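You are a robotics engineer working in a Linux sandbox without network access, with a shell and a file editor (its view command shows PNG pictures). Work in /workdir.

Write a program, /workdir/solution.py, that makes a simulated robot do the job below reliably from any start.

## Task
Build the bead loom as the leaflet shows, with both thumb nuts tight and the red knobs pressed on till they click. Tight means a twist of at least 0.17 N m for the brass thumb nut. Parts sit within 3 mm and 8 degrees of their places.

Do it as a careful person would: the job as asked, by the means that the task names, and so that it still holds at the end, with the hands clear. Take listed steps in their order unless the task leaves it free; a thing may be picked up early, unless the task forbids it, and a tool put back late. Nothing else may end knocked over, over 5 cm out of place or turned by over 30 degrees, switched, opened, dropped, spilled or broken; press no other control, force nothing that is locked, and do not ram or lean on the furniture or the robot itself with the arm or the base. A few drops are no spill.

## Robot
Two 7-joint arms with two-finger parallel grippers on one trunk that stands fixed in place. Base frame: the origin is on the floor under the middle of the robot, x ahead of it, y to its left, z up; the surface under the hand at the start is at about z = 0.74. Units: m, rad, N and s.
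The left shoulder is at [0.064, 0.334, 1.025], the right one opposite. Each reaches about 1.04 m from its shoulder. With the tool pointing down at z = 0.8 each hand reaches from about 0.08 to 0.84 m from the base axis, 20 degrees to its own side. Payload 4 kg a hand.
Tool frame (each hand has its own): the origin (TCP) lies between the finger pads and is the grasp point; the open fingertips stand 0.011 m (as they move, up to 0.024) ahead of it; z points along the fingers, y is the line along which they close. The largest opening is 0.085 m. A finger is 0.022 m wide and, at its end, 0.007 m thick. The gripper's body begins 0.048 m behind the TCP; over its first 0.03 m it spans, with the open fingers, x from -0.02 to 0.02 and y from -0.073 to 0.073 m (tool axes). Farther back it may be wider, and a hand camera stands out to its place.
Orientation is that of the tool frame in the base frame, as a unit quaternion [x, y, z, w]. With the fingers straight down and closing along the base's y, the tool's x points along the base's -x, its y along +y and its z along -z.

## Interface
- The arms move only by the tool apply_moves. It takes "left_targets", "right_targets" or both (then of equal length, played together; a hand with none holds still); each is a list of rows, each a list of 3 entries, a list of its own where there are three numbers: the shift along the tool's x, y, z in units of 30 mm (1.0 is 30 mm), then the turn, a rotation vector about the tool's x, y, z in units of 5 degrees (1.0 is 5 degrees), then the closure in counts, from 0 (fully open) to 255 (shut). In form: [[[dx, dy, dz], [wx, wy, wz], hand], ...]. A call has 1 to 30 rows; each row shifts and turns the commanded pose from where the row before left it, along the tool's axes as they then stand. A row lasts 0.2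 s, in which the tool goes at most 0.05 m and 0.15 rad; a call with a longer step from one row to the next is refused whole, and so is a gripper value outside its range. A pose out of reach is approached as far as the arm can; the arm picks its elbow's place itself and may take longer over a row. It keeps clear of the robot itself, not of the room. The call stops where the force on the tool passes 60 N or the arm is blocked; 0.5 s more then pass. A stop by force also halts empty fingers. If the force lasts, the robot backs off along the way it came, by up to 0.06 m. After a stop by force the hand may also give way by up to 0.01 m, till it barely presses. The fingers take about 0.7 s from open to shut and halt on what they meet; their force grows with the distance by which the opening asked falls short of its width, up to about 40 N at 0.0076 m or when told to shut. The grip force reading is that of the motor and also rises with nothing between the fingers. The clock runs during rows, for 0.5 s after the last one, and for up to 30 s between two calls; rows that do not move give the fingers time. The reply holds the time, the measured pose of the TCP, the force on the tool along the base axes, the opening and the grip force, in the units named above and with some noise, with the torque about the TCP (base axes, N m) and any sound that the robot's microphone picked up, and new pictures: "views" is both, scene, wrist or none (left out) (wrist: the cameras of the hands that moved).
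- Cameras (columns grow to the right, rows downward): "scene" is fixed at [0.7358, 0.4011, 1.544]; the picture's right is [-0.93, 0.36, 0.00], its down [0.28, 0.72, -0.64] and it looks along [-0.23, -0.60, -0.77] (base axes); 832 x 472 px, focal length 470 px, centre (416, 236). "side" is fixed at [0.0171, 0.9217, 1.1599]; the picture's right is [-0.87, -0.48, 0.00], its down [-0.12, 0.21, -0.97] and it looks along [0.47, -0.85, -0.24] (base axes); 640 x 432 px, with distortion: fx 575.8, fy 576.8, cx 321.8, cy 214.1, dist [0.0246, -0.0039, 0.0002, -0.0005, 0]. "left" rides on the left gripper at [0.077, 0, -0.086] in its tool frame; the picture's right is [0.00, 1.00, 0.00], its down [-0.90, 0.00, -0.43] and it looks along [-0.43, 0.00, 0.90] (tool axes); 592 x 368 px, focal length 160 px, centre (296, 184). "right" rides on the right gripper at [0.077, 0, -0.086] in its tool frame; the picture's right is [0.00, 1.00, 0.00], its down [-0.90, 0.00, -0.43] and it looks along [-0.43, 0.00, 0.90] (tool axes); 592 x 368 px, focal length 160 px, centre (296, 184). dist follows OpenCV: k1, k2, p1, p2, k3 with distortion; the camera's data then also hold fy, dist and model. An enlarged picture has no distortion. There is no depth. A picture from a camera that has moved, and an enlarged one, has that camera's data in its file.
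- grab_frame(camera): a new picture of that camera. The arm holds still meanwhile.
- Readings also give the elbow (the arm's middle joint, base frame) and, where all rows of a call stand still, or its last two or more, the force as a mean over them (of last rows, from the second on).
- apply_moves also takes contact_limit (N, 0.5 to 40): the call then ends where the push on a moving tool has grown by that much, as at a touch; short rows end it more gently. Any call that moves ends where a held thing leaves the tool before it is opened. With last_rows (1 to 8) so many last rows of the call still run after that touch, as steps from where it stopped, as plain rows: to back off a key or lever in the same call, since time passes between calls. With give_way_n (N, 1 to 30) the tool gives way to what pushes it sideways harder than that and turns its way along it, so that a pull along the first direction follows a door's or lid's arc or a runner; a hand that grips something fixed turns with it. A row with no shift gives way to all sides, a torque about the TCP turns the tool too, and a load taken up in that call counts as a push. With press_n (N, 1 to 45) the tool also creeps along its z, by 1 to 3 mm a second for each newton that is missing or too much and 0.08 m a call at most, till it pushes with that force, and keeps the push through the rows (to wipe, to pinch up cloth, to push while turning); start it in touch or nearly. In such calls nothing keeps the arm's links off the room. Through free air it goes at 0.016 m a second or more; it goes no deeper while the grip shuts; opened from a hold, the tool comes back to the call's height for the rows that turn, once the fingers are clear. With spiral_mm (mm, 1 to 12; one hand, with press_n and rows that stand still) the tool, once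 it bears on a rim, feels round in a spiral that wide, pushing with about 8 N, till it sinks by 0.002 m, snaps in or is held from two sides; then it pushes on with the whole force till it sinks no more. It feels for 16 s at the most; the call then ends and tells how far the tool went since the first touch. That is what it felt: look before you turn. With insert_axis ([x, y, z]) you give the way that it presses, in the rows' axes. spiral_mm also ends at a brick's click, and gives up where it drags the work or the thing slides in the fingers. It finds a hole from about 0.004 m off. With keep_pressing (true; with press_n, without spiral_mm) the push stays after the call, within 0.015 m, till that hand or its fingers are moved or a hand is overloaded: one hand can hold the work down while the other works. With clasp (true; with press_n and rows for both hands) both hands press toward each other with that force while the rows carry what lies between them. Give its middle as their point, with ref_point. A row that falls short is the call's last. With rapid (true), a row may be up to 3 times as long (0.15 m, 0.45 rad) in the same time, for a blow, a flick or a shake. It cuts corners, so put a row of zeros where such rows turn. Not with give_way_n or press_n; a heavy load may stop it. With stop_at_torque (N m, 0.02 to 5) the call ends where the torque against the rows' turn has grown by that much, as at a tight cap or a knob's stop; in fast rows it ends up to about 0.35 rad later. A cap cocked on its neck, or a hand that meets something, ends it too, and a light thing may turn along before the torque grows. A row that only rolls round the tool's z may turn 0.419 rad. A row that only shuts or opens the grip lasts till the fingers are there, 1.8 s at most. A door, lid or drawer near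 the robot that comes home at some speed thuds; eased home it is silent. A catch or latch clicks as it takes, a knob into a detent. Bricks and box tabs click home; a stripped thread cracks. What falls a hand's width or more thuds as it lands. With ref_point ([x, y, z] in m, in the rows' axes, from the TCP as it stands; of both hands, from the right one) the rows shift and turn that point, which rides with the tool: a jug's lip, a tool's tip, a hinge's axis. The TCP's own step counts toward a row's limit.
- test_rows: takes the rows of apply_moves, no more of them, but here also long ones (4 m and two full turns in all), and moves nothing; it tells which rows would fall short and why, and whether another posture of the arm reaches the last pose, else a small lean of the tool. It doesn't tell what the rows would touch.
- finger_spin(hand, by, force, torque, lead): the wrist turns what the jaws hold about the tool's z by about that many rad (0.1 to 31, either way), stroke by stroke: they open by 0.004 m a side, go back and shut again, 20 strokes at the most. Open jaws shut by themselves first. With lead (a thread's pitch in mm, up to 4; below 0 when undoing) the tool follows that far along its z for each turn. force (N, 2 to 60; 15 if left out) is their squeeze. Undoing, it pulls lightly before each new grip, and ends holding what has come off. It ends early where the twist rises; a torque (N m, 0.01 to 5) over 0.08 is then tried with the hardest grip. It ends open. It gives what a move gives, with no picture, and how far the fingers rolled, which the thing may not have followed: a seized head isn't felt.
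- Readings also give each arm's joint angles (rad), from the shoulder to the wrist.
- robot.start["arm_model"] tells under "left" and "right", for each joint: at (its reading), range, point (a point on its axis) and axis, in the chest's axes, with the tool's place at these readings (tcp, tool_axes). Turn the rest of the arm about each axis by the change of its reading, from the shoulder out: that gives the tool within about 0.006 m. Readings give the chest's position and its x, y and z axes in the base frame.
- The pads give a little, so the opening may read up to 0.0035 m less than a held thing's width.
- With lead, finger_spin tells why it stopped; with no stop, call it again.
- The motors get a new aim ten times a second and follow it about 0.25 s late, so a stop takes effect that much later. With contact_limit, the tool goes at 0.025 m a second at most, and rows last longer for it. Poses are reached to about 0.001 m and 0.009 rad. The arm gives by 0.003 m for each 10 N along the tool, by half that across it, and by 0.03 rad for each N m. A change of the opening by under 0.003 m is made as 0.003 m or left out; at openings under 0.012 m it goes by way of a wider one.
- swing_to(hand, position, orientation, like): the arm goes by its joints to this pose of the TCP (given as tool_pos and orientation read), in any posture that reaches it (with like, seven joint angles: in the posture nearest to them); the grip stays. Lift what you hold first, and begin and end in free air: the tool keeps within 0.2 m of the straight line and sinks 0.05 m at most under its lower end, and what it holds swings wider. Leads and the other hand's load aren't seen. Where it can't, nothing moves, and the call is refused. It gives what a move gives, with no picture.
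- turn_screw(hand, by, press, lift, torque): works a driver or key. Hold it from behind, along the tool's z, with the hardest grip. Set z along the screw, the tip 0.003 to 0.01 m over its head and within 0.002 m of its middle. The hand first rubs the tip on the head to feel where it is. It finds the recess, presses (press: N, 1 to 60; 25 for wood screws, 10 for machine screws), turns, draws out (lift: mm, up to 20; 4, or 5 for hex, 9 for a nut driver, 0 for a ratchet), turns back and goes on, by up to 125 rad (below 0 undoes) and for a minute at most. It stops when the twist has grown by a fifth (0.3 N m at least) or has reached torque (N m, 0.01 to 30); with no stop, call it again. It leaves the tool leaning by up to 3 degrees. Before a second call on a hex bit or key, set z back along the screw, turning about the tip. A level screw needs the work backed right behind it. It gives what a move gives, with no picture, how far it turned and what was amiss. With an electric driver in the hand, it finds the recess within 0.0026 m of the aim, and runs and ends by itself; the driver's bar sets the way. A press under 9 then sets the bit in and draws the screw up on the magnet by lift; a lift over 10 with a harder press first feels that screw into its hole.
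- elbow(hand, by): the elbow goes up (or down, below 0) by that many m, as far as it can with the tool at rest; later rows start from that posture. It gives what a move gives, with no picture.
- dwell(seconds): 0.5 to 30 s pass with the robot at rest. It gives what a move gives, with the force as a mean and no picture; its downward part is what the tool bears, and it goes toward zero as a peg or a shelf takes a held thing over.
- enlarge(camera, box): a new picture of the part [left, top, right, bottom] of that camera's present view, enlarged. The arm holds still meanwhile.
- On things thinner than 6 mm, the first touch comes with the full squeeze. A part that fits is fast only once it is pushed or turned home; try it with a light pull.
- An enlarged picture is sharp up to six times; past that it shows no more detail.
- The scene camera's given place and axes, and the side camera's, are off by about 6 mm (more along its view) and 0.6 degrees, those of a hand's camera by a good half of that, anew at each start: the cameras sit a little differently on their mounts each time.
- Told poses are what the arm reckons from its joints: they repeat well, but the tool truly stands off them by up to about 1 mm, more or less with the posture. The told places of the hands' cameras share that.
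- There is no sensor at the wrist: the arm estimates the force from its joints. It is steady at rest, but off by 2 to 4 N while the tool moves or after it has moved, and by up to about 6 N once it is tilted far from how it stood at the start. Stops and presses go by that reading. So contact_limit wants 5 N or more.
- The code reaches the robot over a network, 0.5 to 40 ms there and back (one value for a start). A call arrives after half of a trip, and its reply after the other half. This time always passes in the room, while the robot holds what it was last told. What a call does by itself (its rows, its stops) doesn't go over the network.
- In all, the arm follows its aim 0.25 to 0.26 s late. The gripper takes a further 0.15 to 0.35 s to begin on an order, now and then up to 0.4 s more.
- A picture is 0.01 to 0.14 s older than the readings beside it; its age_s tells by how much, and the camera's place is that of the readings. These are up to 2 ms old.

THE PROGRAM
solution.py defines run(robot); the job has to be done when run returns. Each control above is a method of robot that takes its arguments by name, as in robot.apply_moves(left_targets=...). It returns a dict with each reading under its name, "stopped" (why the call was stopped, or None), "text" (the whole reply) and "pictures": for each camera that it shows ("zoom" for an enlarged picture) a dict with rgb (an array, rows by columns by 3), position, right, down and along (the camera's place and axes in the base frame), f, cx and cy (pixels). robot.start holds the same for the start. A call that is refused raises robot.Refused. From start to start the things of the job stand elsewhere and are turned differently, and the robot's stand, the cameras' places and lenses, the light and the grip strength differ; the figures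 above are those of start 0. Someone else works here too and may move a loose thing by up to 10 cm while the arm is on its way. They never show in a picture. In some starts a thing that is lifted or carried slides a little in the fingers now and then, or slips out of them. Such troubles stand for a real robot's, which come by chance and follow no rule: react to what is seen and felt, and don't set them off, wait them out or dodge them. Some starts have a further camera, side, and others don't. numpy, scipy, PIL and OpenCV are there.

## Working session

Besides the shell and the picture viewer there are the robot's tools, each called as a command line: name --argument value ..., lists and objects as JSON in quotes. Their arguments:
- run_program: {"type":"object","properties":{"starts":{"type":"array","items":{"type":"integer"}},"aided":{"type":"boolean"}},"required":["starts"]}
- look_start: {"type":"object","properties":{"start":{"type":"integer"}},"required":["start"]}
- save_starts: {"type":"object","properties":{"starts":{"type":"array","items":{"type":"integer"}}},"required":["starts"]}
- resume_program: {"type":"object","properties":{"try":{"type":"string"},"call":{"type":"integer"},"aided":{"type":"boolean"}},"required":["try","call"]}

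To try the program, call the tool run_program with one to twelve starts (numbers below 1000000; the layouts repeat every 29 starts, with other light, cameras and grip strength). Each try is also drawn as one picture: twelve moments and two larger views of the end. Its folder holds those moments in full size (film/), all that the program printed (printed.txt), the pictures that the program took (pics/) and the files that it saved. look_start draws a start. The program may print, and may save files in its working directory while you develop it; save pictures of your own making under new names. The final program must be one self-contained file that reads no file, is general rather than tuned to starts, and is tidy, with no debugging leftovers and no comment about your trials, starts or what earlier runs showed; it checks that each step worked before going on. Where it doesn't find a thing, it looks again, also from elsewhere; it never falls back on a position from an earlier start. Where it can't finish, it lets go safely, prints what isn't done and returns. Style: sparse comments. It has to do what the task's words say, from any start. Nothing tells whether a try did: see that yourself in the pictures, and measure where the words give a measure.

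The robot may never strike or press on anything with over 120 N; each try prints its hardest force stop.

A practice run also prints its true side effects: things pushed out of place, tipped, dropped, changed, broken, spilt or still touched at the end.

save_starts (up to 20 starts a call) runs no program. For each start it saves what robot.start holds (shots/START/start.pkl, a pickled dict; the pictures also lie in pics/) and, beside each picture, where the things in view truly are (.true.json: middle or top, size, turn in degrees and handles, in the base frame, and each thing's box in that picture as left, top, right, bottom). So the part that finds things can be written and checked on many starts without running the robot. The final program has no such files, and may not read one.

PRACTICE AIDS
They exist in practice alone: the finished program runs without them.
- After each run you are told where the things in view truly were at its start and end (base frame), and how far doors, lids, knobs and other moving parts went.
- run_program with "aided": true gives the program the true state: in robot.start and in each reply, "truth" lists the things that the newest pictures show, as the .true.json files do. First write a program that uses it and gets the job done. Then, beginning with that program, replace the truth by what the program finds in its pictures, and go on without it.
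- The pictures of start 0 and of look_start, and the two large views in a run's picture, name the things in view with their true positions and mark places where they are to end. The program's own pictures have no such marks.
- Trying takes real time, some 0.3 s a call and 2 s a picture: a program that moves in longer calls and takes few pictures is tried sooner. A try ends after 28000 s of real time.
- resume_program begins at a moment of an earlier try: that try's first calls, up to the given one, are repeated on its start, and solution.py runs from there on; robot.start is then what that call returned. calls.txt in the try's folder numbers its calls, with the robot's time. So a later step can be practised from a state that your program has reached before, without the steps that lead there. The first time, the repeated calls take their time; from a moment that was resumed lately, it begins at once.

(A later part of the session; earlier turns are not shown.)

run_program --starts '[3,4,7,9,10,17,18,19,20,21,23,27]'

```text
start 3: the program did not end by itself; ended at 88 s after 55 calls; force stops 0; side effects: none; picture: runs/030_start3/film.png
truly, at the start (base frame, m): bolted loom side middle [0.481, -0.276, 0.801], turned 69.0 degrees; plain loom side middle [0.662, -0.283, 0.746], turned -88.0 degrees; oak spacer tube middle [0.717, -0.085, 0.8], turned -95.0 degrees; spring comb middle [0.659, -0.08, 0.8], turned -95.0 degrees; warp roller middle [0.602, -0.075, 0.812], turned -95.0 degrees; black ratchet disc middle [0.507, -0.003, 0.744], turned 166.0 degrees; oak spacer tube middle [0.729, -0.493, 0.8], turned -105.0 degrees; spring comb middle [0.673, -0.477, 0.8], turned -105.0 degrees; warp roller middle [0.617, -0.462, 0.812], turned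 -105.0 degrees; black ratchet disc middle [0.745, -0.389, 0.744], turned -150.0 degrees; brass thumb nut middle [0.617, 0.05, 0.745], turned 119.0 degrees; red roller knob middle [0.369, -0.178, 0.75], turned -169.0 degrees; brass thumb nut middle [0.544, -0.47, 0.745], turned 71.0 degrees; red roller knob middle [0.449, -0.495, 0.75], turned -59.0 degrees; long divider middle [0.632, 0.53, 0.76], turned -90.0 degrees; teal cord reel middle [0.487, 0.32, 0.757], turned -90.0 degrees
truly, at the end (base frame, m): bolted loom side middle [0.481, -0.276, 0.801], turned 69.0 degrees; plain loom side middle [0.662, -0.283, 0.746], turned -88.0 degrees; oak spacer tube middle [0.717, -0.085, 0.8], turned -95.0 degrees; spring comb middle [0.659, -0.08, 0.8], turned -95.0 degrees; warp roller middle [0.602, -0.075, 0.812], turned -95.0 degrees; black ratchet disc middle [0.507, -0.003, 0.744], turned 166.0 degrees; oak spacer tube middle [0.729, -0.493, 0.8], turned -105.0 degrees; spring comb middle [0.673, -0.477, 0.8], turned -105.0 degrees; warp roller middle [0.617, -0.462, 0.812], turned -105.0 degrees; black ratchet disc middle [0.745, -0.389, 0.744], turned -150.0 degrees; brass thumb nut middle [0.617, 0.05, 0.745], turned 119.0 degrees; red roller knob middle [0.369, -0.178, 0.75], turned -169.0 degrees; brass thumb nut middle [0.544, -0.47, 0.745], turned 71.0 degrees; red roller knob middle [0.449, -0.495, 0.75], turned -59.0 degrees; oak parts rack middle [0.659, -0.08, 0.758], turned -95.0 degrees; oak parts rack middle [0.673, -0.477, 0.758], turned -105.0 degrees

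start 4: the program ran to its end; ended at 1319 s after 857 calls; force stops 0; side effects: none; picture: runs/030_start4/film.png
truly, at the start (base frame, m): bolted loom side middle [0.495, -0.281, 0.801], turned 80.0 degrees; plain loom side middle [0.731, -0.224, 0.746], turned -88.0 degrees; oak spacer tube middle [0.683, -0.006, 0.8], turned -98.0 degrees; spring comb middle [0.626, 0.001, 0.8], turned -98.0 degrees; warp roller middle [0.568, 0.009, 0.812], turned -98.0 degrees; black ratchet disc middle [0.6, 0.097, 0.744], turned 51.0 degrees; oak spacer tube middle [0.67, -0.46, 0.8], turned -87.0 degrees; spring comb middle [0.612, -0.463, 0.8], turned -87.0 degrees; warp roller middle [0.554, -0.466, 0.812], turned -87.0 degrees; black ratchet disc middle [0.91, -0.476, 0.744], turned -115.0 degrees; brass thumb nut middle [0.746, -0.018, 0.745], turned 148.0 degrees; red roller knob middle [0.878, 0.107, 0.75], turned 119.0 degrees; brass thumb nut middle [0.611, -0.285, 0.745], turned -164.0 degrees; red roller knob middle [0.766, -0.397, 0.75], turned 174.0 degrees; oak parts rack middle [0.612, -0.463, 0.758], turned -87.0 degrees; gold barrel bead middle [0.604, -0.586, 0.749], turned -110.0 degrees
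truly, at the end (base frame, m): bolted loom side middle [0.498, -0.286, 0.801], turned 80.0 degrees; plain loom side middle [0.498, -0.286, 0.838], turned 80.0 degrees; oak spacer tube middle [0.516, -0.251, 0.792], turned -101.0 degrees; spring comb middle [0.497, -0.211, 0.792], turned -149.0 degrees; warp roller middle [0.522, -0.18, 0.804], turned -100.0 degrees; black ratchet disc middle [0.483, -0.394, 0.848], turned 53.0 degrees; oak spacer tube middle [0.503, -0.325, 0.792], turned -89.0 degrees; spring comb middle [0.471, -0.357, 0.792], turned -52.0 degrees; warp roller middle [0.484, -0.394, 0.804], turned -131.0 degrees; black ratchet disc middle [0.522, -0.18, 0.848], turned -152.0 degrees; brass thumb nut middle [0.517, -0.251, 0.849], turned 126.0 degrees; red roller knob middle [0.522, -0.18, 0.864], turned -124.0 degrees; brass thumb nut middle [0.503, -0.326, 0.849], turned 179.0 degrees; red roller knob middle [0.484, -0.394, 0.864], turned 162.0 degrees; white pot lid middle [0.447, 0.395, 0.745], turned -90.0 degrees; gold barrel bead middle [0.604, -0.586, 0.749], turned -110.0 degrees
real 1940 s; ['727:set_down:the knob slipped out of the fingers', '796:inspect:the knob is not where it was']

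start 7: the program ran to its end; ended at 1153 s after 760 calls; force stops 0; side effects: none; picture: runs/030_start7/film.png
truly, at the start (base frame, m): bolted loom side middle [0.462, -0.214, 0.801], turned -51.0 degrees; plain loom side middle [0.673, -0.167, 0.746], turned 97.0 degrees; oak spacer tube middle [0.705, 0.036, 0.8], turned -93.0 degrees; spring comb middle [0.647, 0.039, 0.8], turned -93.0 degrees; warp roller middle [0.589, 0.042, 0.812], turned -93.0 degrees; black ratchet disc middle [0.433, -0.035, 0.744], turned -38.0 degrees; oak spacer tube middle [0.688, -0.373, 0.8], turned -89.0 degrees; spring comb middle [0.63, -0.374, 0.8], turned -89.0 degrees; warp roller middle [0.572, -0.375, 0.812], turned -89.0 degrees; black ratchet disc middle [0.814, -0.427, 0.744], turned -147.0 degrees; brass thumb nut middle [0.818, 0.161, 0.745], turned 159.0 degrees; red roller knob middle [0.459, 0.089, 0.75], turned -58.0 degrees; brass thumb nut middle [0.422, -0.435, 0.745], turned 177.0 degrees; red roller knob middle [0.674, -0.44, 0.75], turned 81.0 degrees; crystal barrel middle [0.554, -0.624, 0.754], turned -77.0 degrees; silver ribbed spacer middle [0.554, -0.58, 0.748], turned -73.0 degrees
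truly, at the end (base frame, m): bolted loom side middle [0.47, -0.206, 0.801], turned -49.0 degrees; plain loom side middle [0.47, -0.205, 0.838], turned -49.0 degrees; oak spacer tube middle [0.487, -0.242, 0.792], turned -88.0 degrees; spring comb middle [0.53, -0.252, 0.792], turned -99.0 degrees; warp roller middle [0.539, -0.291, 0.804], turned -34.0 degrees; black ratchet disc middle [0.395, -0.127, 0.848], turned -39.0 degrees; oak spacer tube middle [0.437, -0.185, 0.792], turned -83.0 degrees; spring comb middle [0.432, -0.141, 0.792], turned -8.0 degrees; warp roller middle [0.395, -0.127, 0.804], turned -88.0 degrees; black ratchet disc middle [0.539, -0.291, 0.848], turned -139.0 degrees; brass thumb nut middle [0.487, -0.242, 0.849], turned -124.0 degrees; red roller knob middle [0.395, -0.127, 0.864], turned -57.0 degrees; brass thumb nut middle [0.436, -0.185, 0.849], turned 166.0 degrees; red roller knob middle [0.539, -0.291, 0.864], turned 112.0 degrees; white pot lid middle [0.397, 0.445, 0.745], turned -90.0 degrees; teal cord reel middle [0.487, 0.42, 0.757], turned -90.0 degrees
real 1904 s; []

start 9: the program ran to its end; ended at 1101 s after 714 calls; force stops 0; side effects: none; picture: runs/030_start9/film.png
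truly, at the start (base frame, m): bolted loom side middle [0.504, -0.264, 0.801], turned 174.0 degrees; plain loom side middle [0.698, -0.185, 0.746], turned 89.0 degrees; oak spacer tube middle [0.674, 0.053, 0.8], turned -61.0 degrees; spring comb middle [0.623, 0.024, 0.8], turned -61.0 degrees; warp roller middle [0.573, -0.004, 0.812], turned -61.0 degrees; black ratchet disc middle [0.717, 0.121, 0.744], turned -2.0 degrees; oak spacer tube middle [0.724, -0.376, 0.8], turned -82.0 degrees; spring comb middle [0.666, -0.384, 0.8], turned -82.0 degrees; warp roller middle [0.609, -0.393, 0.812], turned -82.0 degrees; black ratchet disc middle [0.855, -0.479, 0.744], turned -85.0 degrees; brass thumb nut middle [0.398, -0.064, 0.745], turned 44.0 degrees; red roller knob middle [0.553, -0.129, 0.75], turned 92.0 degrees; brass thumb nut middle [0.504, -0.393, 0.745], turned -8.0 degrees; red roller knob middle [0.615, -0.138, 0.75], turned 130.0 degrees; gold barrel bead middle [0.554, -0.536, 0.749], turned -110.0 degrees; silver ribbed spacer middle [0.554, -0.58, 0.748], turned -73.0 degrees
truly, at the end (base frame, m): bolted loom side middle [0.512, -0.255, 0.801], turned 173.0 degrees; plain loom side middle [0.513, -0.255, 0.838], turned 173.0 degrees; oak spacer tube middle [0.477, -0.239, 0.792], turned -62.0 degrees; spring comb middle [0.437, -0.26, 0.792], turned -65.0 degrees; warp roller middle [0.405, -0.237, 0.804], turned -112.0 degrees; black ratchet disc middle [0.622, -0.264, 0.848], turned -4.0 degrees; oak spacer tube middle [0.552, -0.248, 0.792], turned -84.0 degrees; spring comb middle [0.584, -0.278, 0.792], turned -98.0 degrees; warp roller middle [0.621, -0.264, 0.804], turned -73.0 degrees; black ratchet disc middle [0.406, -0.237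, 0.848], turned -126.0 degrees; brass thumb nut middle [0.552, -0.248, 0.849], turned 16.0 degrees; red roller knob middle [0.405, -0.237, 0.864], turned 92.0 degrees; brass thumb nut middle [0.476, -0.239, 0.849], turned -22.0 degrees; red roller knob middle [0.621, -0.264, 0.864], turned 130.0 degrees; white pot lid middle [0.397, 0.445, 0.745], turned -90.0 degrees; teal cord reel middle [0.487, 0.42, 0.757], turned -90.0 degrees
real 1702 s; ['596:inspect:the ratchet disc is not where it was']

start 10: the program ran to its end; ended at 1337 s after 826 calls; force stops 0; side effects: none; picture: runs/030_start10/film.png
truly, at the start (base frame, m): bolted loom side middle [0.438, -0.179, 0.801], turned 163.0 degrees; plain loom side middle [0.682, -0.25, 0.746], turned -88.0 degrees; oak spacer tube middle [0.677, 0.085, 0.8], turned -79.0 degrees; spring comb middle [0.62, 0.074, 0.8], turned -79.0 degrees; warp roller middle [0.563, 0.063, 0.812], turned -79.0 degrees; black ratchet disc middle [0.509, -0.016, 0.744], turned 59.0 degrees; oak spacer tube middle [0.589, -0.333, 0.8], turned -84.0 degrees; spring comb middle [0.531, -0.339, 0.8], turned -84.0 degrees; warp roller middle [0.473, -0.345, 0.812], turned -84.0 degrees; black ratchet disc middle [0.593, -0.446, 0.744], turned 163.0 degrees; brass thumb nut middle [0.803, 0.072, 0.745], turned -40.0 degrees; red roller knob middle [0.624, 0.184, 0.75], turned -15.0 degrees; brass thumb nut middle [0.658, -0.423, 0.745], turned -45.0 degrees; red roller knob middle [0.679, -0.549, 0.75], turned 179.0 degrees; gold barrel bead middle [0.554, -0.536, 0.749], turned -110.0 degrees; silver ribbed spacer middle [0.554, -0.58, 0.748], turned -73.0 degrees
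truly, at the end (base frame, m): bolted loom side middle [0.443, -0.171, 0.801], turned 167.0 degrees; plain loom side middle [0.443, -0.171, 0.838], turned 166.0 degrees; oak spacer tube middle [0.409, -0.15, 0.792], turned -73.0 degrees; spring comb middle [0.368, -0.168, 0.792], turned -79.0 degrees; warp roller middle [0.551, -0.191, 0.804], turned -90.0 degrees; black ratchet disc middle [0.551, -0.191, 0.848], turned 60.0 degrees; oak spacer tube middle [0.483, -0.168, 0.792], turned -78.0 degrees; spring comb middle [0.512, -0.202, 0.792], turned -108.0 degrees; warp roller middle [0.338, -0.141, 0.804], turned -122.0 degrees; black ratchet disc middle [0.339, -0.14, 0.848], turned -134.0 degrees; brass thumb nut middle [0.409, -0.151, 0.849], turned -61.0 degrees; red roller knob middle [0.338, -0.141, 0.864], turned -4.0 degrees; brass thumb nut middle [0.483, -0.168, 0.849], turned -61.0 degrees; red roller knob middle [0.551, -0.191, 0.864], turned -179.0 degrees; white pot lid middle [0.397, 0.445, 0.745], turned -90.0 degrees; teal cord reel middle [0.487, 0.42, 0.757], turned -90.0 degrees
real 2171 s; ['188:line_up:the roller slipped out of the fingers']

start 17: the program ran to its end; ended at 1407 s after 902 calls; force stops 0; side effects: none; picture: runs/030_start17/film.png
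truly, at the start (base frame, m): bolted loom side middle [0.515, -0.164, 0.801], turned -174.0 degrees; plain loom side middle [0.755, -0.164, 0.746], turned -86.0 degrees; oak spacer tube middle [0.617, 0.05, 0.8], turned -108.0 degrees; spring comb middle [0.562, 0.068, 0.8], turned -108.0 degrees; warp roller middle [0.507, 0.086, 0.812], turned -108.0 degrees; black ratchet disc middle [0.814, 0.091, 0.744], turned 3.0 degrees; oak spacer tube middle [0.773, -0.35, 0.8], turned -94.0 degrees; spring comb middle [0.716, -0.346, 0.8], turned -94.0 degrees; warp roller middle [0.658, -0.342, 0.812], turned -94.0 degrees; black ratchet disc middle [0.783, -0.502, 0.744], turned -104.0 degrees; brass thumb nut middle [0.529, -0.074, 0.745], turned -103.0 degrees; red roller knob middle [0.579, 0.149, 0.75], turned -164.0 degrees; brass thumb nut middle [0.47, -0.267, 0.745], turned -115.0 degrees; red roller knob middle [0.47, -0.399, 0.75], turned -99.0 degrees; teal cord reel middle [0.537, 0.42, 0.757], turned -90.0 degrees; white pot lid middle [0.447, 0.445, 0.745], turned -90.0 degrees
truly, at the end (base frame, m): bolted loom side middle [0.52, -0.156, 0.801], turned -171.0 degrees; plain loom side middle [0.52, -0.155, 0.838], turned -171.0 degrees; oak spacer tube middle [0.556, -0.138, 0.792], turned -106.0 degrees; spring comb middle [0.449, -0.181, 0.792], turned -93.0 degrees; warp roller middle [0.411, -0.168, 0.804], turned -156.0 degrees; black ratchet disc middle [0.412, -0.168, 0.848], turned -57.0 degrees; oak spacer tube middle [0.481, -0.149, 0.792], turned -91.0 degrees; spring comb middle [0.596, -0.158, 0.792], turned -101.0 degrees; warp roller middle [0.627, -0.133, 0.804], turned -66.0 degrees; black ratchet disc middle [0.627, -0.133,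 0.848], turned -93.0 degrees; brass thumb nut middle [0.481, -0.15, 0.849], turned -127.0 degrees; red roller knob middle [0.411, -0.168, 0.864], turned -167.0 degrees; brass thumb nut middle [0.556, -0.138, 0.849], turned -130.0 degrees; red roller knob middle [0.627, -0.133, 0.864], turned -97.0 degrees; white pot lid middle [0.447, 0.445, 0.745], turned -90.0 degrees; teal cord reel middle [0.537, 0.42, 0.757], turned -90.0 degrees
real 3083 s; ['267:inspect:the plain side is not where it was']

start 18: the program ran to its end; ended at 1249 s after 792 calls; force stops 0; side effects: none; picture: runs/030_start18/film.png
truly, at the start (base frame, m): bolted loom side middle [0.496, -0.16, 0.801], turned 127.0 degrees; plain loom side middle [0.703, -0.158, 0.746], turned -89.0 degrees; oak spacer tube middle [0.73, 0.042, 0.8], turned -89.0 degrees; spring comb middle [0.672, 0.041, 0.8], turned -89.0 degrees; warp roller middle [0.614, 0.04, 0.812], turned -89.0 degrees; black ratchet disc middle [0.857, 0.103, 0.744], turned -65.0 degrees; oak spacer tube middle [0.72, -0.331, 0.8], turned -84.0 degrees; spring comb middle [0.663, -0.337, 0.8], turned -84.0 degrees; warp roller middle [0.605, -0.344, 0.812], turned -84.0 degrees; black ratchet disc middle [0.824, -0.465, 0.744], turned -28.0 degrees; brass thumb nut middle [0.544, 0.127, 0.745], turned -77.0 degrees; red roller knob middle [0.674, 0.127, 0.75], turned -158.0 degrees; brass thumb nut middle [0.751, -0.458, 0.745], turned 132.0 degrees; red roller knob middle [0.425, -0.43, 0.75], turned 39.0 degrees; gold barrel bead middle [0.604, -0.536, 0.749], turned -110.0 degrees; silver ribbed spacer middle [0.604, -0.58, 0.748], turned -73.0 degrees
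truly, at the end (base frame, m): bolted loom side middle [0.511, -0.144, 0.801], turned 117.0 degrees; plain loom side middle [0.511, -0.143, 0.838], turned 117.0 degrees; oak spacer tube middle [0.504, -0.104, 0.792], turned -101.0 degrees; spring comb middle [0.464, -0.084, 0.792], turned -113.0 degrees; warp roller middle [0.465, -0.044, 0.804], turned -47.0 degrees; black ratchet disc middle [0.465, -0.044, 0.848], turned -67.0 degrees; oak spacer tube middle [0.54, -0.172, 0.792], turned -91.0 degrees; spring comb middle [0.532, -0.216, 0.792], turned -19.0 degrees; warp roller middle [0.566, -0.238, 0.804], turned -103.0 degrees; black ratchet disc middle [0.565, -0.238, 0.848], turned 57.0 degrees; brass thumb nut middle [0.539, -0.172, 0.849], turned -108.0 degrees; red roller knob middle [0.465, -0.044, 0.865], turned -180.0 degrees; brass thumb nut middle [0.504, -0.105, 0.849], turned 103.0 degrees; red roller knob middle [0.566, -0.238, 0.864], turned 41.0 degrees; white pot lid middle [0.447, 0.445, 0.745], turned -90.0 degrees; teal cord reel middle [0.537, 0.42, 0.757], turned -90.0 degrees
real 2251 s; ['722:inspect:the knob is not where it was']

start 19: the program ran to its end; ended at 1241 s after 719 calls; force stops 0; side effects: none; picture: runs/030_start19/film.png
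truly, at the start (base frame, m): bolted loom side middle [0.485, -0.163, 0.801], turned -12.0 degrees; plain loom side middle [0.687, -0.118, 0.746], turned -91.0 degrees; oak spacer tube middle [0.57, 0.0, 0.8], turned -102.0 degrees; spring comb middle [0.514, 0.012, 0.8], turned -102.0 degrees; warp roller middle [0.457, 0.024, 0.812], turned -102.0 degrees; black ratchet disc middle [0.597, 0.102, 0.744], turned -151.0 degrees; oak spacer tube middle [0.569, -0.432, 0.8], turned -100.0 degrees; spring comb middle [0.512, -0.423, 0.8], turned -100.0 degrees; warp roller middle [0.455, -0.413, 0.812], turned -100.0 degrees; black ratchet disc middle [0.834, -0.442, 0.744], turned -61.0 degrees; brass thumb nut middle [0.61, 0.161, 0.745], turned 156.0 degrees; red roller knob middle [0.664, -0.288, 0.75], turned -44.0 degrees; brass thumb nut middle [0.39, -0.253, 0.745], turned -33.0 degrees; red roller knob middle [0.548, -0.289, 0.75], turned 167.0 degrees; oak parts rack middle [0.512, -0.423, 0.758], turned -100.0 degrees; oak parts rack middle [0.514, 0.012, 0.758], turned -102.0 degrees
truly, at the end (base frame, m): bolted loom side middle [0.486, -0.161, 0.801], turned -13.0 degrees; plain loom side middle [0.486, -0.162, 0.838], turned -14.0 degrees; oak spacer tube middle [0.521, -0.182, 0.792], turned -102.0 degrees; spring comb middle [0.562, -0.165, 0.792], turned -105.0 degrees; warp roller middle [0.379, -0.141, 0.804], turned -108.0 degrees; black ratchet disc middle [0.597, 0.102, 0.744], turned -151.0 degrees; oak spacer tube middle [0.446, -0.164, 0.792], turned -103.0 degrees; spring comb middle [0.418, -0.131, 0.792], turned -96.0 degrees; warp roller middle [0.591, -0.192, 0.804], turned -141.0 degrees; black ratchet disc middle [0.834, -0.442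, 0.744], turned -61.0 degrees; brass thumb nut middle [0.447, -0.165, 0.849], turned 121.0 degrees; red roller knob middle [0.664, -0.288, 0.75], turned -44.0 degrees; brass thumb nut middle [0.451, -0.32, 0.752], turned -129.0 degrees; red roller knob middle [0.548, -0.289, 0.75], turned 167.0 degrees; white pot lid middle [0.397, 0.445, 0.745], turned -90.0 degrees; teal cord reel middle [0.487, 0.42, 0.757], turned -90.0 degrees
Stopped: the arm fell short of a pose. Not done: thumb nut, ratchet disc, ratchet disc, knob, knob
real 1843 s; ['195:line_up:the roller slipped out of the fingers', '304:line_up:the arm fell short of a pose', '572:pick:the thumb nut slipped out of the fingers', '599:pick:the thumb nut slipped out of the fingers', '659:settle:the arm fell short of a pose', '669:settle:the arm fell short of a pose', '678:pick:the arm fell short of a pose', '688:settle:the arm fell short of a pose', '697:pick:the arm fell short of a pose', '706:pick:the arm fell short of a pose', '716:settle:the arm fell short of a pose']

start 20: the program ran to its end; ended at 1180 s after 754 calls; force stops 0; side effects: none; picture: runs/030_start20/film.png
truly, at the start (base frame, m): bolted loom side middle [0.469, -0.129, 0.801], turned 129.0 degrees; plain loom side middle [0.672, -0.184, 0.746], turned -75.0 degrees; oak spacer tube middle [0.675, 0.035, 0.8], turned -90.0 degrees; spring comb middle [0.617, 0.035, 0.8], turned -90.0 degrees; warp roller middle [0.559, 0.035, 0.812], turned -90.0 degrees; black ratchet disc middle [0.503, 0.155, 0.744], turned 12.0 degrees; oak spacer tube middle [0.578, -0.381, 0.8], turned -70.0 degrees; spring comb middle [0.523, -0.401, 0.8], turned -70.0 degrees; warp roller middle [0.469, -0.421, 0.812],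 turned -70.0 degrees; black ratchet disc middle [0.726, -0.547, 0.744], turned 96.0 degrees; brass thumb nut middle [0.601, 0.128, 0.745], turned -142.0 degrees; red roller knob middle [0.651, 0.093, 0.75], turned 168.0 degrees; brass thumb nut middle [0.715, -0.374, 0.745], turned 98.0 degrees; red roller knob middle [0.789, -0.481, 0.75], turned 74.0 degrees; oak parts rack middle [0.523, -0.401, 0.758], turned -70.0 degrees; gold barrel bead middle [0.554, -0.536, 0.749], turned -110.0 degrees
truly, at the end (base frame, m): bolted loom side middle [0.475, -0.125, 0.801], turned 127.0 degrees; plain loom side middle [0.476, -0.124, 0.838], turned 127.0 degrees; oak spacer tube middle [0.463, -0.086, 0.792], turned -93.0 degrees; spring comb middle [0.42, -0.074, 0.792], turned -106.0 degrees; warp roller middle [0.545, -0.209, 0.804], turned -133.0 degrees; black ratchet disc middle [0.545, -0.209, 0.848], turned 12.0 degrees; oak spacer tube middle [0.508, -0.148, 0.792], turned -70.0 degrees; spring comb middle [0.508, -0.192, 0.792], turned 7.0 degrees; warp roller middle [0.414, -0.034, 0.804], turned 32.0 degrees; black ratchet disc middle [0.415, -0.034, 0.848], turned 104.0 degrees; brass thumb nut middle [0.462, -0.087, 0.849], turned -156.0 degrees; red roller knob middle [0.414, -0.034, 0.864], turned 159.0 degrees; brass thumb nut middle [0.508, -0.148, 0.849], turned 80.0 degrees; red roller knob middle [0.545, -0.209, 0.864], turned 76.0 degrees; white pot lid middle [0.397, 0.445, 0.745], turned -90.0 degrees; teal cord reel middle [0.487, 0.42, 0.757], turned -90.0 degrees
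real 1982 s; ['277:pick:the plain side slipped out of the fingers']

start 21: the program ran to its end; ended at 1016 s after 576 calls; force stops 0; side effects: none; picture: runs/030_start21/film.png
truly, at the start (base frame, m): bolted loom side middle [0.446, -0.177, 0.801], turned 149.0 degrees; plain loom side middle [0.661, -0.109, 0.746], turned 81.0 degrees; oak spacer tube middle [0.608, 0.071, 0.8], turned -98.0 degrees; spring comb middle [0.55, 0.079, 0.8], turned -98.0 degrees; warp roller middle [0.493, 0.087, 0.812], turned -98.0 degrees; black ratchet disc middle [0.862, 0.149, 0.744], turned -128.0 degrees; oak spacer tube middle [0.69, -0.342, 0.8], turned -85.0 degrees; spring comb middle [0.633, -0.347, 0.8], turned -85.0 degrees; warp roller middle [0.575, -0.352, 0.812], turned -85.0 degrees; black ratchet disc middle [0.801, -0.427, 0.744], turned 138.0 degrees; brass thumb nut middle [0.706, 0.081, 0.745], turned -31.0 degrees; red roller knob middle [0.507, -0.011, 0.75], turned -52.0 degrees; brass thumb nut middle [0.57, -0.42, 0.745], turned -62.0 degrees; red roller knob middle [0.485, -0.334, 0.75], turned 162.0 degrees; gold barrel bead middle [0.554, -0.536, 0.749], turned -110.0 degrees; oak parts rack middle [0.633, -0.347, 0.758], turned -85.0 degrees
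truly, at the end (base frame, m): bolted loom side middle [0.448, -0.182, 0.801], turned 152.0 degrees; plain loom side middle [0.661, -0.109, 0.746], turned 81.0 degrees; oak spacer tube middle [0.487, -0.189, 0.792], turned -76.0 degrees; spring comb middle [0.375, -0.16, 0.792], turned -73.0 degrees; warp roller middle [0.354, -0.127, 0.804], turned -46.0 degrees; black ratchet disc middle [0.862, 0.149, 0.744], turned -128.0 degrees; oak spacer tube middle [0.419, -0.154, 0.792], turned -23.0 degrees; spring comb middle [0.336, -0.467, 0.747], turned -110.0 degrees; warp roller middle [0.547, -0.228, 0.804], turned -74.0 degrees; black ratchet disc middle [0.801, -0.427, 0.744], turned 138.0 degrees; brass thumb nut middle [0.706, 0.081, 0.745], turned -31.0 degrees; red roller knob middle [0.529, 0.014, 0.75], turned -2.0 degrees; brass thumb nut middle [0.57, -0.42, 0.745], turned -62.0 degrees; red roller knob middle [0.485, -0.334, 0.75], turned 162.0 degrees; crystal barrel middle [0.554, -0.624, 0.754], turned -77.0 degrees; white pot lid middle [0.397, 0.445, 0.745], turned -90.0 degrees
RuntimeError: abort
real 1367 s; ['66:line_up:the spacer slipped out of the fingers', '264:line_up:the roller slipped out of the fingers', '400:line_up:the roller slipped out of the fingers', '430:measure_loom:the bolted side is not where it was', '522:find:the comb was not found', '576:find:the comb was not found']

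start 23: the program ran to its end; ended at 1071 s after 705 calls; force stops 0; side effects: none; picture: runs/030_start23/film.png
truly, at the start (base frame, m): bolted loom side middle [0.448, -0.215, 0.801], turned -74.0 degrees; plain loom side middle [0.725, -0.202, 0.746], turned -88.0 degrees; oak spacer tube middle [0.708, 0.041, 0.8], turned -112.0 degrees; spring comb middle [0.654, 0.063, 0.8], turned -112.0 degrees; warp roller middle [0.601, 0.085, 0.812], turned -112.0 degrees; black ratchet disc middle [0.406, 0.05, 0.744], turned 25.0 degrees; oak spacer tube middle [0.673, -0.407, 0.8], turned -104.0 degrees; spring comb middle [0.616, -0.393, 0.8], turned -104.0 degrees; warp roller middle [0.56, -0.379, 0.812], turned -104.0 degrees; black ratchet disc middle [0.607, -0.298, 0.744], turned -56.0 degrees; brass thumb nut middle [0.559, -0.084, 0.745], turned -50.0 degrees; red roller knob middle [0.478, 0.031, 0.75], turned 179.0 degrees; brass thumb nut middle [0.655, -0.168, 0.745], turned -55.0 degrees; red roller knob middle [0.673, -0.473, 0.75], turned -56.0 degrees; oak parts rack middle [0.616, -0.393, 0.758], turned -104.0 degrees; gold barrel bead middle [0.554, -0.536, 0.749], turned -110.0 degrees
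truly, at the end (base frame, m): bolted loom side middle [0.449, -0.213, 0.801], turned -73.0 degrees; plain loom side middle [0.449, -0.213, 0.838], turned -73.0 degrees; oak spacer tube middle [0.449, -0.253, 0.792], turned -108.0 degrees; spring comb middle [0.484, -0.28, 0.792], turned -133.0 degrees; warp roller middle [0.476, -0.319, 0.804], turned -88.0 degrees; black ratchet disc middle [0.476, -0.32, 0.848], turned 22.0 degrees; oak spacer tube middle [0.426, -0.181, 0.792], turned -103.0 degrees; spring comb middle [0.44, -0.139, 0.792], turned -52.0 degrees; warp roller middle [0.412, -0.111, 0.804], turned -128.0 degrees; black ratchet disc middle [0.412, -0.11, 0.848], turned -52.0 degrees; brass thumb nut middle [0.449, -0.253, 0.849], turned -72.0 degrees; red roller knob middle [0.412, -0.111, 0.864], turned -179.0 degrees; brass thumb nut middle [0.426, -0.181, 0.849], turned -85.0 degrees; red roller knob middle [0.476, -0.319, 0.865], turned -59.0 degrees; white pot lid middle [0.397, 0.445, 0.745], turned -90.0 degrees; teal cord reel middle [0.487, 0.42, 0.757], turned -90.0 degrees
real 1766 s; ['295:line_up:the thumb nut slipped out of the fingers']

start 27: the program ran to its end; ended at 1091 s after 721 calls; force stops 0; side effects: none; picture: runs/030_start27/film.png
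truly, at the start (base frame, m): bolted loom side middle [0.431, -0.107, 0.801], turned -11.0 degrees; plain loom side middle [0.694, -0.184, 0.746], turned 78.0 degrees; oak spacer tube middle [0.736, 0.014, 0.8], turned -89.0 degrees; spring comb middle [0.678, 0.013, 0.8], turned -89.0 degrees; warp roller middle [0.62, 0.012, 0.812], turned -89.0 degrees; black ratchet disc middle [0.407, 0.065, 0.744], turned 84.0 degrees; oak spacer tube middle [0.701, -0.406, 0.8], turned -103.0 degrees; spring comb middle [0.644, -0.393, 0.8], turned -103.0 degrees; warp roller middle [0.588, -0.38, 0.812], turned -103.0 degrees; black ratchet disc middle [0.8, -0.512, 0.744], turned -63.0 degrees; brass thumb nut middle [0.692, 0.16, 0.745], turned -97.0 degrees; red roller knob middle [0.514, 0.074, 0.75], turned -22.0 degrees; brass thumb nut middle [0.593, -0.282, 0.745], turned -40.0 degrees; red roller knob middle [0.436, -0.456, 0.75], turned 125.0 degrees; oak parts rack middle [0.678, 0.013, 0.758], turned -89.0 degrees; gold barrel bead middle [0.554, -0.536, 0.749], turned -110.0 degrees
truly, at the end (base frame, m): bolted loom side middle [0.437, -0.1, 0.801], turned -12.0 degrees; plain loom side middle [0.438, -0.1, 0.838], turned -12.0 degrees; oak spacer tube middle [0.472, -0.12, 0.792], turned -87.0 degrees; spring comb middle [0.513, -0.101, 0.792], turned -84.0 degrees; warp roller middle [0.543, -0.127, 0.804], turned -143.0 degrees; black ratchet disc middle [0.33, -0.082, 0.848], turned 86.0 degrees; oak spacer tube middle [0.398, -0.104, 0.792], turned -102.0 degrees; spring comb middle [0.368, -0.071, 0.792], turned -117.0 degrees; warp roller middle [0.329, -0.082, 0.804], turned -96.0 degrees; black ratchet disc middle [0.544, -0.128, 0.848],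 turned 5.0 degrees; brass thumb nut middle [0.472, -0.119, 0.849], turned -121.0 degrees; red roller knob middle [0.543, -0.128, 0.865], turned -24.0 degrees; brass thumb nut middle [0.397, -0.104, 0.849], turned -91.0 degrees; red roller knob middle [0.33, -0.082, 0.865], turned 133.0 degrees; white pot lid middle [0.397, 0.445, 0.745], turned -90.0 degrees; teal cord reel middle [0.487, 0.42, 0.757], turned -90.0 degrees
real 1871 s; ['423:inspect:the thumb nut is not where it was']
```

```bash
cd /workdir && ls && wc -l src/* && cp -r src src_v3 && ls runs 2>/dev/null | tail; ls -d */ | head -50
```

```text
__pycache__
dev
mk.sh
pics
runs
shots
solution.py
src
src_v1
src_v2
start0
tmp
  103 src/a_head.py
   66 src/b_shot.py
  197 src/c_survey.py
  220 src/d_fit.py
  224 src/e_arm.py
  150 src/f_parts.py
  349 src/g_bench.py
  203 src/h_hands.py
  326 src/i_build.py
 1838 total
030_start18
030_start19
030_start20
030_start21
030_start23
030_start27
030_start3
030_start4
030_start7
030_start9
__pycache__/
dev/
pics/
runs/
shots/
src/
src_v1/
src_v2/
src_v3/
start0/
tmp/
```

```bash
cd /workdir && cat mk.sh dev/harness.py && cat tmp/brief.py
```

```text
#!/bin/bash
cd /workdir
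cat src/[a-y]_*.py > solution.py
if [ "$1" != final ]; then cat dev/harness.py $1 >> solution.py; fi
python3 -m py_compile solution.py


# ================= DEV HARNESS
import pickle, time, traceback, functools, sys
_FITS = []
np.set_printoptions(suppress=True, linewidth=200, precision=2)
_LOG = open('log.txt', 'w'); _N = [0]; _D = [0]; _T0 = time.time(); _IND = [0]; _SUM = []; _LOST = [0]
def log(*a):
    print(f'[{_N[0]}]' + ' ' * _IND[0], *a, file=_LOG, flush=True)
def ps(T):
    return f'{(T[:3,3]*1000).round(1)} yaw {np.degrees(yaw_of(T)):.1f} ax {(T[:2,2]*1000).round(0)}'
class _Rob:
    def __init__(s, r): s._r = r; s.start = r.start; s.Refused = r.Refused; s.truth = []
    def __getattr__(s, k):
        if k.startswith('_'): raise AttributeError(k)
        def f(**kw):
            _N[0] += 1
            r = getattr(s._r, k)(**kw)
            if r.get('truth'): s.truth = r['truth']
            if k not in ('enlarge', 'grab_frame'):
                side = 'left' if 'left_targets' in kw else 'right'
                ex = [l for l in r['text'].split('\n') if not l.startswith(('left_', 'right_', 'chest', 'time')) and 'joints allow' not in l and 'stops so far' not in l]
                opt = {a: b for a, b in kw.items() if 'targets' not in a and 'axis' not in a}
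                if (ex and k != 'elbow') or r['stopped']:
                    log('  >', k, opt, ex, 't', r.get('time'), r.get(side + '_tool_pos'), 'F', r.get(side + '_wrist_force'), 'T', r.get(side + '_ft_torque'), 'w', r.get(side + '_grip_width'))
            return r
        return f
def _pack(shots): return [dict(f=s.f, centre=s.centre, told=s.told, tool=s.tool, width=s.width, mount=s.arm.mount, white=s.arm.white, jpg=cv2.imencode('.jpg', s.rgb.astype(np.uint8), [1, 97, cv2.IMWRITE_JPEG_SAMPLING_FACTOR, cv2.IMWRITE_JPEG_SAMPLING_FACTOR_444])[1]) for s in shots]
_fit = fit
def fit(body, pose, shots, spread, screens=(), about=None, reaches=(6, 3, 2)):
    out = _fit(body, pose, shots, spread, screens, about, reaches)
    if sys._getframe(1).f_code.co_name == 'refine': return out
    _FITS.append(dict(n=_D[0], call=_N[0], kind=next((k for k, b in BODIES.items() if b is body), 'x'), start=pose, pose=out[0], share=out[1], by=sys._getframe(1).f_code.co_name,
                      shots=_pack(shots)))
    name = next((k for k, b in BODIES.items() if b is body), 'x')
    d = inv(pose) @ out[0]
    log('fit', name, f'#{_D[0]} share {out[1]:.2f} n', sum(len(t.P) for t in out[2]), ps(out[0]), 'd', d[:3, 3] * 1000, (turn_of(d[:3, :3]) * 1000).round(0))
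    ims = []
    for s in shots:
        im = cv2.resize(s.rgb.astype(np.uint8), None, fx=2, fy=2, interpolation=cv2.INTER_CUBIC)
        for t in out[2]:
            if t.shot is s:
                for u, m, w in zip(s.project(carry(out[0], t.P)), t.miss(out[0]), t.weight):
                    cv2.circle(im, tuple(int(v) for v in (u + .5) * 2), 1, (0, 255, 0) if abs(m) < 1 and w > .45 else (255, 0, 255), -1)
        ims.append(im)
    cv2.imwrite(f'dbg_{_D[0]:03d}_{name}_c{_N[0]}.jpg', np.vstack(ims)[..., ::-1], [1, 80]); _D[0] += 1
    return out
def _short(a):
    if isinstance(a, Thing): return a.kind + str((a.middle * 1000).round(0)) + ('' if a.pose[2, 2] > .999 else str(a.pose[:3, 2].round(2)))
    if isinstance(a, Arm): return a.side
    if isinstance(a, Survey) or (isinstance(a, list) and a and not isinstance(a[0], float)): return ''
    if isinstance(a, np.ndarray): return ps(a) if a.shape == (4, 4) else '..'
    if isinstance(a, (tuple, list)): return '(' + ','.join(_short(x) for x in a[:6]) + ')'
    if isinstance(a, float): return f'{a:.4g}'
    return str(a)[:30]
def _wrap(cls, name):
    f = getattr(cls, name)
    def g(self, *a, **k):
        name == 'best_way' or log(name, *[_short(x) for x in a]); _IND[0] += 1
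        try:
            r = f(self, *a, **k)
        except Trouble as e:
            if not hasattr(e, 'seen'):
                e.seen = 1; _LOST[0] += name == 'find'; log('!!!', type(e).__name__, e); _SUM.append(f'{_N[0]}:{name}:{str(e)[:60]}')
            if _LOST[0] > 1: raise RuntimeError('abort')
            raise
        finally: _IND[0] -= 1
        if name == 'settle':
            log(' miss', ((carry(a[0], a[1]) - carry(self.pose, a[1])) * 1000).round(2).tolist(), 'rot', (turn_of(a[0][:3, :3] @ self.pose[:3, :3].T) * 1000).round(0), 'F', self.force)
        elif name in ('measure_held', 'pick') and self.busy.load:
            log(' in_hand', ps(self.busy.load.in_hand), 'w', self.busy.width)
        elif name == 'calibrate':
            log(' mount', self.right.mount[:3, 3] * 1000, turn_of(self.right.mount[:3, :3]) * 1000)
        elif name == 'look_around':
            cv2.imwrite(f'dbg_{_D[0]:03d}_around_c{_N[0]}.jpg', np.vstack([np.hstack([s.rgb.astype(np.uint8) for s in r.shots[i:i + 2]]) for i in (0, 2)])[..., ::-1], [1, 85]); _D[0] += 1
            _FITS.append(dict(n=_D[0], call=_N[0], kind='x', by='around', shots=_pack(r.shots)))
        elif name in ('measure_loom', 'scan', 'leads'): pass
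        elif r is not None: log(' ->', _short(r))
        if name == 'take_stock':
            for t in self.things: log('   ', t.kind, ps(t.pose))
        if name in ('prepare', 'put_on', 'step', 'fetch', 'take_in'): _save(self, name)
        return r
    setattr(cls, name, g)
def _save(b, name):
    th = b.things
    ix = lambda t: th.index(t) if t in th else None
    st = {k: v for k, v in vars(b).items() if not isinstance(v, (Arm, Thing)) and k not in ('things', 'robot') and not callable(v)}
    st['scenery'] = st['scenery'].astype(np.float16)
    import gzip
    pickle.dump(dict(st=st, things=[{k: (ix(v) if k == 'rack' else v) for k, v in vars(t).items() if k != 'body'} for t in th], loom=ix(b.loom), busy=b.busy.side,
        arms={a.side: {k: (ix(v) if k == 'load' else v) for k, v in vars(a).items() if k != 'robot'} for a in (b.left, b.right)}), gzip.open(f'state_{_N[0]:04d}_{name}.pkl', 'wb'))
def restore(robot, path):
    import gzip, glob
    path = sorted(glob.glob(path))[-1]
    d = pickle.load(gzip.open(path)); b = Builder.__new__(Builder); vars(b).update(d['st']); b.scenery = b.scenery.astype(np.float32); b.robot = robot
    b.things = [Thing(t['kind'], t['pose']) for t in d['things']]
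    for t, s in zip(b.things, d['things']):
        vars(t).update(s); t.rack = None if s['rack'] is None else b.things[s['rack']]
        t.width, t.height, t.grip = SIZES[t.kind]
    b.loom = b.things[d['loom']]
    for k, v in d['arms'].items():
        a = Arm.__new__(Arm); vars(a).update(v); a.robot = robot; setattr(b, k, a); a.load = None if a.load is None else b.things[a.load]
    b.busy = getattr(b, d['busy'])
    _N[0] = int(path.split('state_')[1][:4])
    return b
for _n, _f in list((n, c) for c in Builder.__mro__[:-1] for n, f in vars(c).items() if callable(f) and not isinstance(f, staticmethod)):
    if _n not in ('__init__', 'loose', 'heights', 'screens', 'build', 'standoff', 'travel', 'note', 'top_side', 'persist', 'useful_grasp', 'grasps', 'free_spots', 'guesses', 'set_scenery', 'seated', 'in_place', 'support', 'riders', 'relief', 'landings', 'undone', 'assemble', 'any_grasps', 'find_lost'): _wrap(_f, _n)
_wrap(Arm, 'settle')
_run = run
def main(robot): _run(robot)
def run(robot):
    try: main(_Rob(robot))
    except Exception: log(traceback.format_exc()); print(traceback.format_exc().strip().split('\n')[-1][-100:])
    pickle.dump(_FITS, open('fits.pkl', 'wb'))
    print('real', round(time.time() - _T0), 's;', _SUM)
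import sys,re
for r in sys.argv[1:]:
    out=[]; last=None; t=''
    for l in open(f'/workdir/runs/{r}/log.txt'):
        m=re.match(r'\[(\d+)\] +(.*)',l)
        if not m: continue
        prev,t=t,m[2]
        if t.startswith('step '): out.append(f'\n  {m[1]} {t[5:].strip()}:')
        elif not out: continue
        elif t.startswith('fit bolted'):
            p=re.search(r'\[ *(\S+) +(\S+) .*?\] yaw (\S+)',t); p=[float(p[i]) for i in (1,2,3)]
            if last: out.append('loom(%.1f,%.1f,%.1f)'%tuple(a-b for a,b in zip(p,last)))
            last=p
        elif 'since the first touch' in t: out.append('spiral'+str([round(float(v)*1000,1) for v in re.search(r'touch: \[(.*?)\]',t)[1].split(',')]).replace(' ',''))
        elif 'spiral' in t: out.append('spiral?')
        elif t.startswith('!!!'): out.append(t[:50].strip())
        elif 'heard' in t: out.append(re.search(r"heard: (.*?)'",t)[1])
        elif t.startswith('in_hand'):
            p=re.search(r'\[ *(\S+) +(\S+) +(\S+) *\] yaw \S+ ax \[ *(\S+) +(\S+) *\]',t); p=[float(p[i]) for i in (1,2,3,4,5)]
            if ih and (abs(p[0]-ih[0])>1.2 or abs(p[2]-ih[2])>1.2): out.append('slid(%.1f,%.1f,%.0f)'%(p[0]-ih[0],p[2]-ih[2],p[3]-ih[3]))
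            ih=p
        elif t.startswith('pick '): ih=None
        elif t.startswith(('ferry','drag')): out.append(t.split()[0])
        elif t.startswith('->') and prev.startswith('try_twist'): out.append('tw'+t[3:])
        elif 'out of reach' in t: out.append('REACH')
    print(r,re.sub(r'\n  \d+ \w+ -?\d:(?= \n|$)','',' '.join(out)).replace('\n ',' |'))
```

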